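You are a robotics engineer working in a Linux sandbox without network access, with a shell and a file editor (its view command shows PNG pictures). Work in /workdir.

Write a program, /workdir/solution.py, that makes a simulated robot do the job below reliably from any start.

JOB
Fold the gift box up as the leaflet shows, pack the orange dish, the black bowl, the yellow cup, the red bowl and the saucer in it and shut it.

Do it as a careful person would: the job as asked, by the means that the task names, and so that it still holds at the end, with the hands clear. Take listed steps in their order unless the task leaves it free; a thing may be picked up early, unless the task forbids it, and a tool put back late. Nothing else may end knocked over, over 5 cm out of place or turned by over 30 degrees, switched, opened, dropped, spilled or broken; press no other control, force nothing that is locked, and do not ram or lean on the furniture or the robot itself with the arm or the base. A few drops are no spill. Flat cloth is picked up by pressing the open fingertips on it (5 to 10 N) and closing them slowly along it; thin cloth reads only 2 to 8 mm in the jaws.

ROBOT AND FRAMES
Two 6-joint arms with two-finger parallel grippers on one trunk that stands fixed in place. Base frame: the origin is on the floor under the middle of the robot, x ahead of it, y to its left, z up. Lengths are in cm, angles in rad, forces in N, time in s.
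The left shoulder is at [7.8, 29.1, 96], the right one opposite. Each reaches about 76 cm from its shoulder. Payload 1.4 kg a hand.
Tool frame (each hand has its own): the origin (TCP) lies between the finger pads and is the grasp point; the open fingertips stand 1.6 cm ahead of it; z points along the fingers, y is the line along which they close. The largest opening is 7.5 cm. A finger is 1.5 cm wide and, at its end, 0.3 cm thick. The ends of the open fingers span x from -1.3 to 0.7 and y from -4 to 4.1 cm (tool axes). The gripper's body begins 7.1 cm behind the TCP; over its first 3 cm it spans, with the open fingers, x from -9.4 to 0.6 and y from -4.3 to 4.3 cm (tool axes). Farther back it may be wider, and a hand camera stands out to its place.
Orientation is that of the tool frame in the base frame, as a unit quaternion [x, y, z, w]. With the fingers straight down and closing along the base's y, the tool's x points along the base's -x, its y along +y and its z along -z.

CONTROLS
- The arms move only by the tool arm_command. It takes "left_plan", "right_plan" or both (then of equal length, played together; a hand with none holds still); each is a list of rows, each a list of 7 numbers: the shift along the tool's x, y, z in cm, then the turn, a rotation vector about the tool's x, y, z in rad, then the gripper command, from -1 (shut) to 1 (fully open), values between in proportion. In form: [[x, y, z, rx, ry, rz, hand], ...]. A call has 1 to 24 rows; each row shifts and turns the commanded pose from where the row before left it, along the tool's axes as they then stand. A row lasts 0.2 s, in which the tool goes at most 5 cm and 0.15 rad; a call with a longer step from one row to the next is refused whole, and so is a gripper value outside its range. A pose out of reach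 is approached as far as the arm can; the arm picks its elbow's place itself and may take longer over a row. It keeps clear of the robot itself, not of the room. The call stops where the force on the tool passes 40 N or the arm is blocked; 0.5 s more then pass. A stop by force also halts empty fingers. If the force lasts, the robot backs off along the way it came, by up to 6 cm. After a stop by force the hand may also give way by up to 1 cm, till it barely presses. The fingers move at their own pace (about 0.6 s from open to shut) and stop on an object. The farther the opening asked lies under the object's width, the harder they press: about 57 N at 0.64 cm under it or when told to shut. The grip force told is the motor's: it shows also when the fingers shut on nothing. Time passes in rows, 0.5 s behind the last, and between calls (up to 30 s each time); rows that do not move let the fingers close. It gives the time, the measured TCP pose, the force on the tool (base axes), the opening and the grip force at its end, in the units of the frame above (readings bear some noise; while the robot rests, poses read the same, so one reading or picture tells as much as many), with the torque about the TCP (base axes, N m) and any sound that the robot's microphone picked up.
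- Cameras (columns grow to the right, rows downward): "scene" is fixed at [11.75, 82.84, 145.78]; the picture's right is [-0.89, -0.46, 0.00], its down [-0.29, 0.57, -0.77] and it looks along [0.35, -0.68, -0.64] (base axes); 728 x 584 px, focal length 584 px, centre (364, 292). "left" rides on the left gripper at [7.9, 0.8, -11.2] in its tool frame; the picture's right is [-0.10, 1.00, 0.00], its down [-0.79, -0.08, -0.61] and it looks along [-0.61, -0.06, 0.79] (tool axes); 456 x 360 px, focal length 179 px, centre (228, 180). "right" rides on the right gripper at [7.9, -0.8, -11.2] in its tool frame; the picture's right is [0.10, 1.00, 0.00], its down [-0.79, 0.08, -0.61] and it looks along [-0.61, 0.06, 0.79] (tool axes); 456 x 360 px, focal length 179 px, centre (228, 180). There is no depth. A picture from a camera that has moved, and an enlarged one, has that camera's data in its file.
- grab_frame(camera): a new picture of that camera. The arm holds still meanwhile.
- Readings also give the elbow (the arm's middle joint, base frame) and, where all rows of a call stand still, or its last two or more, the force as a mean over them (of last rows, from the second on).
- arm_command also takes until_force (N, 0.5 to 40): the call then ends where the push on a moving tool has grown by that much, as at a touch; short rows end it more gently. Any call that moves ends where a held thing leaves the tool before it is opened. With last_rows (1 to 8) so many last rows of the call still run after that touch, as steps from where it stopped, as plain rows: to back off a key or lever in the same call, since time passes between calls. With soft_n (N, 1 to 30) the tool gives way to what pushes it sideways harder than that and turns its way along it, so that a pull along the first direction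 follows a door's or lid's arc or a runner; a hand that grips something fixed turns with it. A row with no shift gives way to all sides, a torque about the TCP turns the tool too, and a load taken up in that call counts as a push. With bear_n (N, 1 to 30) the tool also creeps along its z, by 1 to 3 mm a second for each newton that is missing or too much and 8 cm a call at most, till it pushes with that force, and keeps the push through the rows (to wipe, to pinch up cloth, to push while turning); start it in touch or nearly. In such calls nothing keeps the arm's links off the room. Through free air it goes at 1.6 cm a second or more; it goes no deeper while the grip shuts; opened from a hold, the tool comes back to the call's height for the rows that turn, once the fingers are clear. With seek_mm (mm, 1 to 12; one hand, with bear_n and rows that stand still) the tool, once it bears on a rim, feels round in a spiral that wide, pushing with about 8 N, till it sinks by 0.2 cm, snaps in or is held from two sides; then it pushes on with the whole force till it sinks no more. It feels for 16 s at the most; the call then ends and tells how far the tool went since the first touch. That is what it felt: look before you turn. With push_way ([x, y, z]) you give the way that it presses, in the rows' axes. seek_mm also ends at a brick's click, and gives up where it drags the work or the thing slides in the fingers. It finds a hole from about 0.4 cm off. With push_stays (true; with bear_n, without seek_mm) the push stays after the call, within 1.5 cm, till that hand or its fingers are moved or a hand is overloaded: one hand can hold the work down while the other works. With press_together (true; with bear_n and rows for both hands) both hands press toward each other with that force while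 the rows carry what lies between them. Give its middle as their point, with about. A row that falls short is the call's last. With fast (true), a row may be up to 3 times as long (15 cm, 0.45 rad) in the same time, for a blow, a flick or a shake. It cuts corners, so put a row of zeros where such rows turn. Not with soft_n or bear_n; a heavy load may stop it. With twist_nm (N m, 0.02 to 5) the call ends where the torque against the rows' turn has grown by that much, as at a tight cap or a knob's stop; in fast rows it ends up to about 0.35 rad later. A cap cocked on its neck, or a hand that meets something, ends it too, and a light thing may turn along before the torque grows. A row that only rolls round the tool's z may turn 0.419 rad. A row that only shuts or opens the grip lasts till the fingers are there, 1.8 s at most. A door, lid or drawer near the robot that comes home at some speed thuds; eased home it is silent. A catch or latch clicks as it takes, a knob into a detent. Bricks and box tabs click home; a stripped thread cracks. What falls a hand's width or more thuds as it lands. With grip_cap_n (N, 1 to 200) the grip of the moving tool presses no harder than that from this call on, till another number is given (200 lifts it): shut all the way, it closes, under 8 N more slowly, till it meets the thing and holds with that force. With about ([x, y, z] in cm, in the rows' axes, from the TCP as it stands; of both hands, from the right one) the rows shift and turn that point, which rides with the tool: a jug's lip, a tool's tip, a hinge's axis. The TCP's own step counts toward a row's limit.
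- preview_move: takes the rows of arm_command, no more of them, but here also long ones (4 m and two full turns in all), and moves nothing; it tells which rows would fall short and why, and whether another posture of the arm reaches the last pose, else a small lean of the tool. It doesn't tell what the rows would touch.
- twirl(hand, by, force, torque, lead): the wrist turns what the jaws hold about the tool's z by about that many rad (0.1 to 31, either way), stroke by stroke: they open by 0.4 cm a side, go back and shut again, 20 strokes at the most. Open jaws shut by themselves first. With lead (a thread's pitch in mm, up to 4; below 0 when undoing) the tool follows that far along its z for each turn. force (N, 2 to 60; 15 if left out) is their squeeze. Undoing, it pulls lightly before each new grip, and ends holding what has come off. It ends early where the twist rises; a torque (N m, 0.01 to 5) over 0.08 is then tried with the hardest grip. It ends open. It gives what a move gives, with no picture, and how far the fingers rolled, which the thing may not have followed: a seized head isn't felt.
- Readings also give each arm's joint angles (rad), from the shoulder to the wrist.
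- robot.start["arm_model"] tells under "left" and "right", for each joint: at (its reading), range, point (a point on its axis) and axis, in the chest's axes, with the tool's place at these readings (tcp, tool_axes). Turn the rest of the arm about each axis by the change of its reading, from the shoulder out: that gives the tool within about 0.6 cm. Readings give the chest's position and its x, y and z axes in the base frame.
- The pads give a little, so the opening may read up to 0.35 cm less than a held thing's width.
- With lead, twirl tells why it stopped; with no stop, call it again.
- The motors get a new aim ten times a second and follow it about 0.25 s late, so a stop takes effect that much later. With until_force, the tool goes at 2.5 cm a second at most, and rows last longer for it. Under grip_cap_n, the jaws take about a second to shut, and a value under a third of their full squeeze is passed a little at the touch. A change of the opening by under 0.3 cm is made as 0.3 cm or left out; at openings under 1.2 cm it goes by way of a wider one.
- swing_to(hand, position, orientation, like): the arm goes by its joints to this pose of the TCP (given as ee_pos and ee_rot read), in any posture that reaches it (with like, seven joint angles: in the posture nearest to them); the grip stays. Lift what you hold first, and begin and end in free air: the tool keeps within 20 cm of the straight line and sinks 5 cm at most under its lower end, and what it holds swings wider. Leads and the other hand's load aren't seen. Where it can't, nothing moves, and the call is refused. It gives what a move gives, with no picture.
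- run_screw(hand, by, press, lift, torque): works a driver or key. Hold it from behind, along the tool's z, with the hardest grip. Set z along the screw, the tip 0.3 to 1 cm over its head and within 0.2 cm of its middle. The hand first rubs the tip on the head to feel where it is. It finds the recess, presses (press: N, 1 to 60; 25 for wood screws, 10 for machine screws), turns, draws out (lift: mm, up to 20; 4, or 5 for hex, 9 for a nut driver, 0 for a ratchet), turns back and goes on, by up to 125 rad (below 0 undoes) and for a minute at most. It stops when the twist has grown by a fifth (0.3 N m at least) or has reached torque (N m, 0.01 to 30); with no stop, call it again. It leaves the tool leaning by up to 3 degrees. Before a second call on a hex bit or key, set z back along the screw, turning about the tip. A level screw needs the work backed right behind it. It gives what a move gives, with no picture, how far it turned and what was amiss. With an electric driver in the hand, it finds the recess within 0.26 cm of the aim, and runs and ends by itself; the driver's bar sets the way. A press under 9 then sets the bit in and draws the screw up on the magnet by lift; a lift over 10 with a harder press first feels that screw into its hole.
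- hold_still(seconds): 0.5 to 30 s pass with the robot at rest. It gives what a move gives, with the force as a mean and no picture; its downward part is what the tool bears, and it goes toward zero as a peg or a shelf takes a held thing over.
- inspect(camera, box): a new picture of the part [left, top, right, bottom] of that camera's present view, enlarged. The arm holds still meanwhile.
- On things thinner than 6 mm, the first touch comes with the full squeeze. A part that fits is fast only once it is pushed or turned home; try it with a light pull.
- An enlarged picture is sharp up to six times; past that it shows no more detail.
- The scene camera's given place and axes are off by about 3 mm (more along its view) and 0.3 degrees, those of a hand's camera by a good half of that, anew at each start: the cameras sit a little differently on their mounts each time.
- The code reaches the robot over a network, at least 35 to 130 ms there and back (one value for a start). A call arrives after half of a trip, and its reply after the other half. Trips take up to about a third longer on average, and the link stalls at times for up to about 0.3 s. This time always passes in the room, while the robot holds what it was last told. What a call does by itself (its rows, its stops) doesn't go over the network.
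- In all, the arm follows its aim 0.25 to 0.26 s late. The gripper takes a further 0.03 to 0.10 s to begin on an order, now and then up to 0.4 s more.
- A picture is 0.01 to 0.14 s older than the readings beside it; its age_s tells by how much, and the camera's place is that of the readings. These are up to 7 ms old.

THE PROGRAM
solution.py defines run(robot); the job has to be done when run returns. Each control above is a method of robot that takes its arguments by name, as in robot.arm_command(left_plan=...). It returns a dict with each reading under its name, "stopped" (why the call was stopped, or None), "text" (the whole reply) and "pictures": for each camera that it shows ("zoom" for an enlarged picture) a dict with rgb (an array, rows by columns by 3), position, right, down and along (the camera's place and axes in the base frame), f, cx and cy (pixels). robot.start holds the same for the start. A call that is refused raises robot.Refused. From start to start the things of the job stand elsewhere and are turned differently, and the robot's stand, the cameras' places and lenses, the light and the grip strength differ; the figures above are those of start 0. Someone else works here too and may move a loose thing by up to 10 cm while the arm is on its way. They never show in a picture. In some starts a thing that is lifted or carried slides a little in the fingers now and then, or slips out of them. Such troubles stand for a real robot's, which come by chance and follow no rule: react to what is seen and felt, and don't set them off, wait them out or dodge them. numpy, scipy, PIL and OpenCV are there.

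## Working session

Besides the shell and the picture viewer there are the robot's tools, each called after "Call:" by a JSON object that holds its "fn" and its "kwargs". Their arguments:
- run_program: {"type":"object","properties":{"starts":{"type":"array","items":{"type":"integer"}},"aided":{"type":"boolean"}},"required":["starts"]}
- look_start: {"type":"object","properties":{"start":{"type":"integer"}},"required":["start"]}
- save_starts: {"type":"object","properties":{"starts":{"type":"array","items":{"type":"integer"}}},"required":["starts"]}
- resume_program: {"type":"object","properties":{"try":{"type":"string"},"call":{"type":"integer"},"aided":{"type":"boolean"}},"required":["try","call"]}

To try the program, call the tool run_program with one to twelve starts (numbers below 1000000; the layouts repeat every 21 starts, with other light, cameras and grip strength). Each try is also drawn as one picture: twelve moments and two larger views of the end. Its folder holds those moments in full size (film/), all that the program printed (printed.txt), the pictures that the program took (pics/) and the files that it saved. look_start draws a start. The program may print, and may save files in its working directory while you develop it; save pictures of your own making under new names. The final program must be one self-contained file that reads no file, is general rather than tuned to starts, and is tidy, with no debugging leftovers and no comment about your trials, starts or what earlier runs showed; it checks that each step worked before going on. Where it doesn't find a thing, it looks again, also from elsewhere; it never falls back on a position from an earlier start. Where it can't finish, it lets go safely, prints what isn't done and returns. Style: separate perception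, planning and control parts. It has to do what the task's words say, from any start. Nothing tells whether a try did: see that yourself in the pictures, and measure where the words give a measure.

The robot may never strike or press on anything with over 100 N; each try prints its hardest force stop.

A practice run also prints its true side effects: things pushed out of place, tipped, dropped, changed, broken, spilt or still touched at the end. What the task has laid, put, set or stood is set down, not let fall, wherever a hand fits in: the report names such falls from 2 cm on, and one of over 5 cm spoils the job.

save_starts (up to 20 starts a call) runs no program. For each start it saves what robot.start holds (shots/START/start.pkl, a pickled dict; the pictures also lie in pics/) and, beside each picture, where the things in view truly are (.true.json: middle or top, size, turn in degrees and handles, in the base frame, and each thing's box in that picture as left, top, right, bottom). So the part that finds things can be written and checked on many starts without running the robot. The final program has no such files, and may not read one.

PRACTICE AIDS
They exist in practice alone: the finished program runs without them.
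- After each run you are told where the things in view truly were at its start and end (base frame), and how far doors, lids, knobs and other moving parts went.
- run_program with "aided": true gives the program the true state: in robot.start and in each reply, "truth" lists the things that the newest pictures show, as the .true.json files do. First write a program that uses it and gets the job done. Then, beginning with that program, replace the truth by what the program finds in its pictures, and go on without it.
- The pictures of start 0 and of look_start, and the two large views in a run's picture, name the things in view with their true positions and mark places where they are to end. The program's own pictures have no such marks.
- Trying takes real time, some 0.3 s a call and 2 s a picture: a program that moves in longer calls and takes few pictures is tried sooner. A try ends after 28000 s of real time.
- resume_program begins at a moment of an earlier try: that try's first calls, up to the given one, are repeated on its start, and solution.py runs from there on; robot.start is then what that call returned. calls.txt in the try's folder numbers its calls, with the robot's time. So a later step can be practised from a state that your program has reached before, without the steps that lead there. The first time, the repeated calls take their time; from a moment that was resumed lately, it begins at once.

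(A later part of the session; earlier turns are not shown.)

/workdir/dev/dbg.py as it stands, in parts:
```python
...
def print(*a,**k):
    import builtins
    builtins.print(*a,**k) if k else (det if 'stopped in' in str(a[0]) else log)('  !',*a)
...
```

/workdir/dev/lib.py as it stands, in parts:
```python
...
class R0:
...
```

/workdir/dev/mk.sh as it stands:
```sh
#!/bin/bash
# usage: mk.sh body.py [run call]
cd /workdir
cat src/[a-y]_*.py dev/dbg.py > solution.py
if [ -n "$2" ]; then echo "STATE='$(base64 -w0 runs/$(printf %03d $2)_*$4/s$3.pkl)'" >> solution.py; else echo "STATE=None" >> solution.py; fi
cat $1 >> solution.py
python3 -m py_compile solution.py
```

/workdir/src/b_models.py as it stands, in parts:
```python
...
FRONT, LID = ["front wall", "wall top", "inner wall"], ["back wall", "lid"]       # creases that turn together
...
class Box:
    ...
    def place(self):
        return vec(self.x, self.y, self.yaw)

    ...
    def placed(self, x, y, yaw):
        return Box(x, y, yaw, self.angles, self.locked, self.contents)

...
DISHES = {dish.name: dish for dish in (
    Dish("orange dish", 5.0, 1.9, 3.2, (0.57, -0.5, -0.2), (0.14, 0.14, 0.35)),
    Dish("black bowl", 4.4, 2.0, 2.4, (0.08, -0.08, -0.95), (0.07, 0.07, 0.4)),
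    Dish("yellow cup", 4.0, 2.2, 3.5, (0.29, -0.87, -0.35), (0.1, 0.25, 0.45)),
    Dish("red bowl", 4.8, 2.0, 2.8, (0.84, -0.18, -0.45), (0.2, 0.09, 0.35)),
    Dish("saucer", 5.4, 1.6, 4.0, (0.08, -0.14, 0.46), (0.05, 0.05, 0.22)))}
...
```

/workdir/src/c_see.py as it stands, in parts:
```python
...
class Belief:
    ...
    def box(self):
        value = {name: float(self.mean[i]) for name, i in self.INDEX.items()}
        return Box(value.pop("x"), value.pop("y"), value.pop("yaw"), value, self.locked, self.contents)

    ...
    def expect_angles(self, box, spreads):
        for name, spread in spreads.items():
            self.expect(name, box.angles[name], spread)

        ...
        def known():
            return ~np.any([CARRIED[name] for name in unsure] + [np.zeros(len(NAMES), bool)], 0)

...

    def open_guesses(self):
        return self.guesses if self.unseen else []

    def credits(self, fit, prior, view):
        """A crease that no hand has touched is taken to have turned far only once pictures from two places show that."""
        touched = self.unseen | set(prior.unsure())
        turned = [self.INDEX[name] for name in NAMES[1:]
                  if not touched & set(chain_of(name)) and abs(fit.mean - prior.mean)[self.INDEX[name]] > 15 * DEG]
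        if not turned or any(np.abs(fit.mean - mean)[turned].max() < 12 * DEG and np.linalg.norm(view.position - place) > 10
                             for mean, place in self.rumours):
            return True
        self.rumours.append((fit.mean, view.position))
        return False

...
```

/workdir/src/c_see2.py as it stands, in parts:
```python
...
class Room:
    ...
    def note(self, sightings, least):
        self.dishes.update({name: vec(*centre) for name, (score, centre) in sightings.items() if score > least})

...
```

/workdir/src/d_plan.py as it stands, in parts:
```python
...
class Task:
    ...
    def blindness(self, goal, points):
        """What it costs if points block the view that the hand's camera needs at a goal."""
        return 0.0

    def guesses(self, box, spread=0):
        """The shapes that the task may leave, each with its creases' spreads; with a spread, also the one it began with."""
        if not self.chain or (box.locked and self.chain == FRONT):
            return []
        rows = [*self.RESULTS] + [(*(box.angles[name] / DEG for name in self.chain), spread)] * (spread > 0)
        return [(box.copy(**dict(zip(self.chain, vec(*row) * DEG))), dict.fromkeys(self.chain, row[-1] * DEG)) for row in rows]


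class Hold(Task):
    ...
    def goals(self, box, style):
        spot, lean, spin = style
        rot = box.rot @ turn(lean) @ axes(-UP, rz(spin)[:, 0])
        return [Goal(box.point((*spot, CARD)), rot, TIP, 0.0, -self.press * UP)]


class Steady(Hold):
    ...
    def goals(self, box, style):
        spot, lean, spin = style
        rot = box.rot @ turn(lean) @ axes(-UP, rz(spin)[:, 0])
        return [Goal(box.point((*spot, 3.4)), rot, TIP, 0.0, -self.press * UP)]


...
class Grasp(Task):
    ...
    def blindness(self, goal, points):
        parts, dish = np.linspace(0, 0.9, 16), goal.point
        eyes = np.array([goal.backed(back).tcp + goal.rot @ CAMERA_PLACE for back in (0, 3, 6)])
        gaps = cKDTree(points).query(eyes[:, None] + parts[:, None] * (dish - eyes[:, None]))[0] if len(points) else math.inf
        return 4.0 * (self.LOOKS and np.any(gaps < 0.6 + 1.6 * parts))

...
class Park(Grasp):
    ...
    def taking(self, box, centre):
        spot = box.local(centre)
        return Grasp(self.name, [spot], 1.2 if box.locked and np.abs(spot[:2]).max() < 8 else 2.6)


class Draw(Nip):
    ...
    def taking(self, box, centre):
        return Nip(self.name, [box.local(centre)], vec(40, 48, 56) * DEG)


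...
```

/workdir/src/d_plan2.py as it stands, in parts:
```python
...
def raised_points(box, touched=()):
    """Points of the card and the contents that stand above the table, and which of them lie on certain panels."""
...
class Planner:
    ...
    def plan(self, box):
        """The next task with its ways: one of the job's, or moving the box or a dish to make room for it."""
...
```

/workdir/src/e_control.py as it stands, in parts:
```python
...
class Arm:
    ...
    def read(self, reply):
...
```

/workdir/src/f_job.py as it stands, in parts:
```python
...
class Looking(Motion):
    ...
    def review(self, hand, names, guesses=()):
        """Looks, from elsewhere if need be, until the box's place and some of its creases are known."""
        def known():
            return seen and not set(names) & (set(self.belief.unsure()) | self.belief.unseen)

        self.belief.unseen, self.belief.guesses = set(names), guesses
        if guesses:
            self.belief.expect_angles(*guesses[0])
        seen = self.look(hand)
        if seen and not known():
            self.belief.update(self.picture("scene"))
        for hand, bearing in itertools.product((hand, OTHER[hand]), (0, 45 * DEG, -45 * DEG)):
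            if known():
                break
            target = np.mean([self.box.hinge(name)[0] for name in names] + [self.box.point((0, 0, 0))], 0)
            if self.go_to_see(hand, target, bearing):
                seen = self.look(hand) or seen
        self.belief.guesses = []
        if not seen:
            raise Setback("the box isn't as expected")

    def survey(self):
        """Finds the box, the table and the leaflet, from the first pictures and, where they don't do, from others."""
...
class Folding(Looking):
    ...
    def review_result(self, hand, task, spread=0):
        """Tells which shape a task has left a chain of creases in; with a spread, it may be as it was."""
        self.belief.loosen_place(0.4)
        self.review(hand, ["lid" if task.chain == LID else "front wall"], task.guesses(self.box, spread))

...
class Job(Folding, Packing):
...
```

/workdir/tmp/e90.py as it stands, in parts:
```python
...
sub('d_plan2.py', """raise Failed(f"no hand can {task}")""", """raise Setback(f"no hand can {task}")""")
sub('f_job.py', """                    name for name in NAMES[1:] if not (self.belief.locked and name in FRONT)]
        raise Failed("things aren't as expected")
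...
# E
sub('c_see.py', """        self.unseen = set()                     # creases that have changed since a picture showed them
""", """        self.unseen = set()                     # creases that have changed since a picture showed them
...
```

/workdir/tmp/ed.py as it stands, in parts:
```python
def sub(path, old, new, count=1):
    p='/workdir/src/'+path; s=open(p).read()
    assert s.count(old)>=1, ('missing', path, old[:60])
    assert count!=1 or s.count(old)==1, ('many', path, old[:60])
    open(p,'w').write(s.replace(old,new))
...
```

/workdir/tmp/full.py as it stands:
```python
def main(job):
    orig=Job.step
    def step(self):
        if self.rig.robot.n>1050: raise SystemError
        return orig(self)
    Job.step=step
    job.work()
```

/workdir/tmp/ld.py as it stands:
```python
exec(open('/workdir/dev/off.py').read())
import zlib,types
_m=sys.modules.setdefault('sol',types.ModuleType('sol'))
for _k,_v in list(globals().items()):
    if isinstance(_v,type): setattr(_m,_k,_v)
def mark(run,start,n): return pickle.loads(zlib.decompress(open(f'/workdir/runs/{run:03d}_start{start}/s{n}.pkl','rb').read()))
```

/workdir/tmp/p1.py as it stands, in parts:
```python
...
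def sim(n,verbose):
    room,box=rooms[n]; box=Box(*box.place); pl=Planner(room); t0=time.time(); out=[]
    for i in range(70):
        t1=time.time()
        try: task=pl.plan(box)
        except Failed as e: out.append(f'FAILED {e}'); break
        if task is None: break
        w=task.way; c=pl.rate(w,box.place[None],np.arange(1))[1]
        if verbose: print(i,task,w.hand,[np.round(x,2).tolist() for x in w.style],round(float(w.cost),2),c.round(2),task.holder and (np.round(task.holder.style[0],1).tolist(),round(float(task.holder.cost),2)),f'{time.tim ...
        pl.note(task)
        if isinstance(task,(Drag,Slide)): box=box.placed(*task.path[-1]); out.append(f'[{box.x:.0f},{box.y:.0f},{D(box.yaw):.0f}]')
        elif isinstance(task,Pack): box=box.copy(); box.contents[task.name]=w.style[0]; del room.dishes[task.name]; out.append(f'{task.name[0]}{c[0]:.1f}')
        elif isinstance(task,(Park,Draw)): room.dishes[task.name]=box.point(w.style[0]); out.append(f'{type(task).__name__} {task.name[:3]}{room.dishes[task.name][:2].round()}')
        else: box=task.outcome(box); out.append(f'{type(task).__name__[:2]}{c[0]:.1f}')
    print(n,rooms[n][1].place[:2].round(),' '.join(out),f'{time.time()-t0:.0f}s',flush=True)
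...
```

```bash
cd /workdir/tmp && cat > e91.py <<'E'
from ed import *
sub('c_see.py', "view.position", "view.given_at", 2)
sub('c_see.py', """    def open_guesses(self):
""", """    def changed(self, names, guesses):
        \"\"\"Some creases have changed, perhaps to one of some guesses.\"\"\"
        self.unseen, self.guesses, self.rumours = set(names), guesses, []
        if guesses:
            self.expect_angles(*guesses[0])

    def open_guesses(self):
""")
sub('f_job.py', """        self.belief.unseen, self.belief.guesses = set(names), guesses
        if guesses:
            self.belief.expect_angles(*guesses[0])
""", """        if guesses:
            names = {"front wall", "lid"} & set(guesses[0][1])
        self.belief.changed(names, guesses)
""")
sub('f_job.py', """        \"\"\"Looks, from elsewhere if need be, until the box's place and some of its creases are known.\"\"\"
""", """        \"\"\"Looks, from elsewhere if need be, until the box's place and some of its creases are known.

        Of guesses at a chain of creases, the front wall or the lid tells which is right.
        \"\"\"
""")
sub('f_job.py', """["lid" if task.chain == LID else "front wall"], task.guesses""", """task.chain[:1], task.guesses""")
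E
python3 e91.py && cd .. && echo "Belief.guesses=[]; Belief.rumours=[]; Job.guesses=[]" >> dev/dbg.py && echo "Belief.guesses=[]; Belief.rumours=[]; Job.guesses=[]" >> tmp/ld.py && sed -i 's/except Failed as e/except (Failed,Setback) as e/' tmp/p1.py && python3 dev/c.py 086 37 33 | cut -c1-600; grep -n "red bowl\|rb " runs/086_start37/log.txt | head -8 | cut -c1-200; cat > tmp/sv.py <<'E'
exec(open('/workdir/dev/lib.py').read())
for n in map(int,sys.argv[1:]):
    r=R0(n); r.Refused=KeyError; job=Job(r)
    try: job.survey()
    except Exception as e: print(n,'EXC',type(e),e); continue
    errs={k[:3]:round(float(np.linalg.norm(job.room.dishes[k][:2]-r.truth[k]['centre'][:2])),1) if k in r.truth else '?' for k in job.room.dishes}
    print(n,errs,'missing',[k[:3] for k in DISHES if k not in job.room.dishes],flush=True)
E
(OMP_NUM_THREADS=1 python3 tmp/sv.py $(seq 0 19) > tmp/sv1.txt 2>&1 &); OMP_NUM_THREADS=1 python3 tmp/sv.py $(seq 20 39) > tmp/sv2.txt 2>&1; sleep 5; cat tmp/sv1.txt tmp/sv2.txt
```

```text
37: Pns17 Bns63 Piw16 Pfs12 Pfs9 D Pfs20 Bfs64 Ffs79 Ffs81 [the red bowl isn't where it was] Parr! [the red bowl isn't where it was] Parr! [the red bowl isn't where it was] Parr! [the red bowl isn't where it was] Parr! [the red bowl isn't where it was] Parr! [the red bowl isn't where it was] Parr! [the red bowl isn't where it was] Parr! [the red bowl isn't where it was] Parr! [the red bowl isn't where it was] Parr! [the red bowl isn't where it was] Parr! [the red bowl isn't where it was] Parr! [the red bowl isn't where it was] Parr! [the red bowl isn't where it was] Parr! [the red bowl isn't w

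33: D Bns0 D Pns16 Bns64 Piw14 Pfs7 Pfs15 D Pfs18 Bfs64 Ffs82 Ffs87 D Fns82 Fns87 nfe87 ffe86 nbe87 fbe85 @284Ra:43,4,25 @299Br:33,56,11 [click, click] @322Tu:90,83,96 @354Se:89,90,89 Pnw14 Bnw61 Fnw96 PFw11 PFw14 [STOP432 F] BFw74(b14) FFw94 D Pflap17 Bflap59 Fflap73 @485Li:~10,-1 @501Pu:~36,-0 Paco |sol.Failed: the black bowl can't be moved |end 536 t1313 wall 1855

1:begin 42,-15,-3(e0.3)  ['orange dish', 'black bowl', 'yellow cup', 'red bowl', 'saucer']
12:  ! park the red bowl: the red bowl isn't where it was
13:134 Park rb r(0.0,0.7) 12s 35,-10,-19(e0.3)   at None want [ 18.8 -42.4] true [-16.  12.   1.] tilt 0 
14:  ! park the red bowl: the red bowl isn't where it was
15:141 Park rb r(0.0,0.7) 16s 35,-10,-19(e0.3)   at None want [ 18.8 -42.3] true [-16.1  12.1   1. ] tilt 0 
16:  ! park the red bowl: the red bowl isn't where it was
17:149 Park rb r(0.0,0.7) 16s 35,-10,-19(e0.3)   at None want [ 18.8 -42.3] true [-16.2  12.1   1. ] tilt 0 
18:  ! park the red bowl: the red bowl isn't where it was
0 {'bla': 0.4, 'yel': 0.6, 'red': 0.1, 'sau': 0.3} missing ['ora']
1 {'ora': 0.2, 'bla': 0.4, 'yel': 0.4, 'red': 0.6, 'sau': 0.3} missing []
2 {'ora': 0.2, 'bla': 0.3, 'yel': 0.3, 'red': 0.4, 'sau': 0.7} missing []
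3 {'ora': 0.3, 'yel': 0.2, 'red': 0.3, 'sau': 0.9} missing ['bla']
4 {'ora': 0.1, 'bla': 0.2, 'yel': 0.3, 'red': 0.4, 'sau': 0.3} missing []
5 {'ora': 0.3, 'bla': 0.1, 'yel': 0.1, 'red': 0.3, 'sau': 0.1} missing []
6 {'ora': 0.2, 'bla': 0.2, 'yel': 0.2, 'red': 0.3, 'sau': 0.3} missing []
7 {'ora': 0.4, 'bla': 0.2, 'yel': 0.5, 'red': 0.4, 'sau': 0.4} missing []
8 {'ora': 0.1, 'bla': 0.1, 'yel': 0.2, 'red': 0.3, 'sau': 0.1} missing []
9 {'ora': 0.1, 'bla': 0.2, 'yel': 1.0, 'red': 0.3, 'sau': 0.4} missing []
10 {'ora': 0.5, 'bla': 0.6, 'yel': 0.1, 'red': 0.4, 'sau': 0.2} missing []
11 {'bla': 0.5, 'yel': 0.3, 'red': 0.7, 'sau': 0.5} missing ['ora']
12 {'bla': 0.4, 'yel': 0.1, 'sau': 0.3} missing ['ora', 'red']
13 {'ora': 0.2, 'bla': 0.2, 'red': 0.2, 'sau': 0.2} missing ['yel']
14 {'ora': 0.4, 'bla': 0.7, 'yel': 0.7, 'red': 0.8, 'sau': 0.4} missing []
15 {'ora': 0.3, 'bla': 0.6, 'yel': 0.6, 'red': 0.9, 'sau': 0.6} missing []
16 {'ora': 0.7, 'bla': 0.8, 'yel': 0.8, 'red': 0.7, 'sau': 0.9} missing []
17 {'ora': 0.5, 'bla': 0.5, 'yel': 0.2, 'red': 1.0, 'sau': 0.8} missing []
18 {'ora': 0.3, 'bla': 0.2, 'yel': 0.1, 'red': 0.3, 'sau': 0.1} missing []
19 {'ora': 0.4, 'bla': 0.4, 'yel': 0.7, 'red': 0.3, 'sau': 1.0} missing []
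20 {'ora': 0.7, 'bla': 0.5, 'yel': 0.5, 'red': 0.2, 'sau': 0.5} missing []
21 {'ora': 0.4, 'bla': 0.4, 'yel': 0.3, 'red': 0.4, 'sau': 0.1} missing []
22 {'ora': 0.2, 'bla': 0.2, 'yel': 0.1, 'red': 0.3, 'sau': 0.3} missing []
23 {'ora': 0.5, 'bla': 0.4, 'yel': 0.1, 'red': 0.7, 'sau': 0.3} missing []
24 {'ora': 0.0, 'bla': 0.8, 'yel': 0.0, 'red': 0.1} missing ['sau']
25 {'ora': 0.3, 'bla': 0.4, 'yel': 0.3, 'red': 0.5, 'sau': 0.4} missing []
26 {'ora': 0.3, 'bla': 0.2, 'yel': 0.2, 'red': 0.2, 'sau': 0.2} missing []
27 {'ora': 0.2, 'bla': 0.2, 'yel': 0.2, 'red': 0.5, 'sau': 0.2} missing []
28 {'ora': 0.7, 'yel': 1.0, 'red': 0.5, 'sau': 0.6} missing ['bla']
29 {'ora': 0.7, 'bla': 0.1, 'yel': 0.1, 'red': 0.8, 'sau': 0.7} missing []
30 {'ora': 0.2, 'bla': 0.5, 'yel': 0.7, 'red': 0.1, 'sau': 0.1} missing []
31 {'ora': 0.4, 'bla': 0.5, 'yel': 1.1, 'red': 0.5, 'sau': 0.1} missing []
32 {'ora': 0.5, 'bla': 0.6, 'yel': 0.4, 'red': 0.7, 'sau': 0.6} missing []
33 {'ora': 0.3, 'bla': 0.3, 'yel': 0.4, 'red': 0.3, 'sau': 0.2} missing []
34 {'ora': 0.3, 'bla': 0.4, 'yel': 0.8, 'red': 0.4, 'sau': 0.7} missing []
35 {'ora': 0.2, 'bla': 0.3, 'yel': 0.1, 'red': 0.1, 'sau': 0.1} missing []
36 {'ora': 0.3, 'bla': 0.4, 'yel': 0.4, 'red': 0.1, 'sau': 0.1} missing []
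37 {'ora': 0.2, 'bla': 0.2, 'yel': 0.3, 'red': 0.3, 'sau': 0.5} missing []
38 {'ora': 0.4, 'bla': 0.3, 'yel': 0.5, 'red': 0.4} missing ['sau']
39 {'ora': 0.4, 'bla': 0.1, 'yel': 0.2, 'red': 0.1} missing ['sau']
```

```bash
cd /workdir && cat > tmp/t37.py <<'E'
exec(open('/workdir/tmp/ld.py').read())
n,truth,job=mark(86,37,134)
pl=job.planner
for k in range(5):
    t0=time.time(); task=pl.plan(job.box); w=task.taken
    print(task,w.hand,np.round(w.style[1:],2),round(float(w.cost),2),job.room.dishes[task.name].round(),job.box.place.round(1),f'{time.time()-t0:.0f}s')
    tk=task.taking(job.box,job.room.dishes[task.name]); b0=job.box.placed(0,0,0)
    print('  blind',tk.blindness(tk.goals(b0,w.style)[0],raised_points(b0)[0]))
    pl.note(task)
E
python3 tmp/t37.py; grep -n "Park rb" runs/086_start37/log.txt | head -3 | cut -c1-100; for s in 21 25 32 33; do grep -h " Push \| Shut \| Tuck \| Lift " runs/086_start$s/log.txt | cut -c1-90; echo; done
```

```text
park the red bowl left [4.71 0.7 ] 2.05 [24.  6. 74.] [34.8 -9.8 -0.3] 2s
  blind 0.0
park the red bowl left [4.71 0.7 ] 2.65 [24.  6. 74.] [34.8 -9.8 -0.3] 2s
  blind 0.0
park the red bowl left [4.71 0.7 ] 3.25 [24.  6. 74.] [34.8 -9.8 -0.3] 2s
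  blind 0.0
park the red bowl right [2.88 0.7 ] 4.86 [24.  6. 74.] [34.8 -9.8 -0.3] 2s
  blind 4.0
park the red bowl right [3.14 0.56] 4.56 [24.  6. 74.] [34.8 -9.8 -0.3] 2s
  blind 4.0
13:134 Park rb r(0.0,0.7) 12s 35,-10,-19(e0.3)   at None want [ 18.8 -42.4] true [-16.  12.   1.] ti
15:141 Park rb r(0.0,0.7) 16s 35,-10,-19(e0.3)   at None want [ 18.8 -42.3] true [-16.1  12.1   1. ]
17:149 Park rb r(0.0,0.7) 16s 35,-10,-19(e0.3)   at None want [ 18.8 -42.3] true [-16.2  12.1   1. ]
350 Tuck iw r(0.0,1.0,0.0) 70s 43,-0,0(e0.7) fw 90/90 wt 81/83 iw 98/96  
524 Lift bw l(0.0,-1.0,-0.3) 39s 46,-0,0(e0.6) bw 13 lid 0/-1  
541 Push lid l(0.0,-1.0,0.0,-0.8) 76s 47,-18,28(e0.5) bw 44/46 lid 3/1  nofit[554, 559, 56

295 Tuck iw r(0.0,1.0,0.0) 61s 43,-0,-1(e0.2) fw 90/90 wt 81/85 iw 98/95  
489 Lift bw l(0.0,-1.0,-0.3) 38s 44,0,0(e0.3) bw 11 lid 0/-1  
506 Push lid l(0.0,-1.0,0.0,-0.8) 36s 44,0,1(e0.1) bw 35 lid 2±3/-0  
626 Shut lid l(0.0,-1.0,0.0,-0.8) 75s 44,0,3(e0.2) bw 40 lid 32±2/27  
655 Shut lid l(-3.0,-1.0,0.0,-0.8) 69s 44,-0,2(e0.1) bw 86 lid 81/82 flap 75/92  nofit[664

304 Tuck iw r(1.5,1.0,0.0) 52s 46,2,8(e0.6) fw 29/90 wt 55±4/71 iw 12±3/109  
338 Tuck iw r(0.0,1.0,0.2) 70s 46,2,8(e0.6) fw 88/90 wt 81/81 iw 98/98  
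520 Lift bw l(0.0,-1.0,-0.3) 38s 46,1,0(e0.5) bw 12 lid -0/-1  
536 Push lid l(0.0,-1.0,0.0,-0.8) 37s 46,1,0(e0.5) bw 38 lid 1±3/-0  
709 Shut lid l(-3.0,-1.0,0.0,-0.8) 74s 46,2,0(e0.8) bw 90 lid 89/92 flap 74/88  nofit[718,

322 Tuck iw r(0.0,1.0,0.0) 70s 38,-8,9(e0.3) fw 90/90 wt 81/83 iw 98/96  
485 Lift bw l(0.0,-1.0,-0.3) 37s 35,-7,-9(e0.7) bw 10 lid 2±2/-1  
501 Push lid l(0.0,-1.0,0.0,-0.8) 36s 35,-7,-9(e0.5) bw 36±2 lid 1±3/-0  
```

```bash
cd /workdir && dev/mk.sh tmp/full.py && python3 -m pyflakes solution.py 2>/dev/null | head
```

```text
(no output)
```

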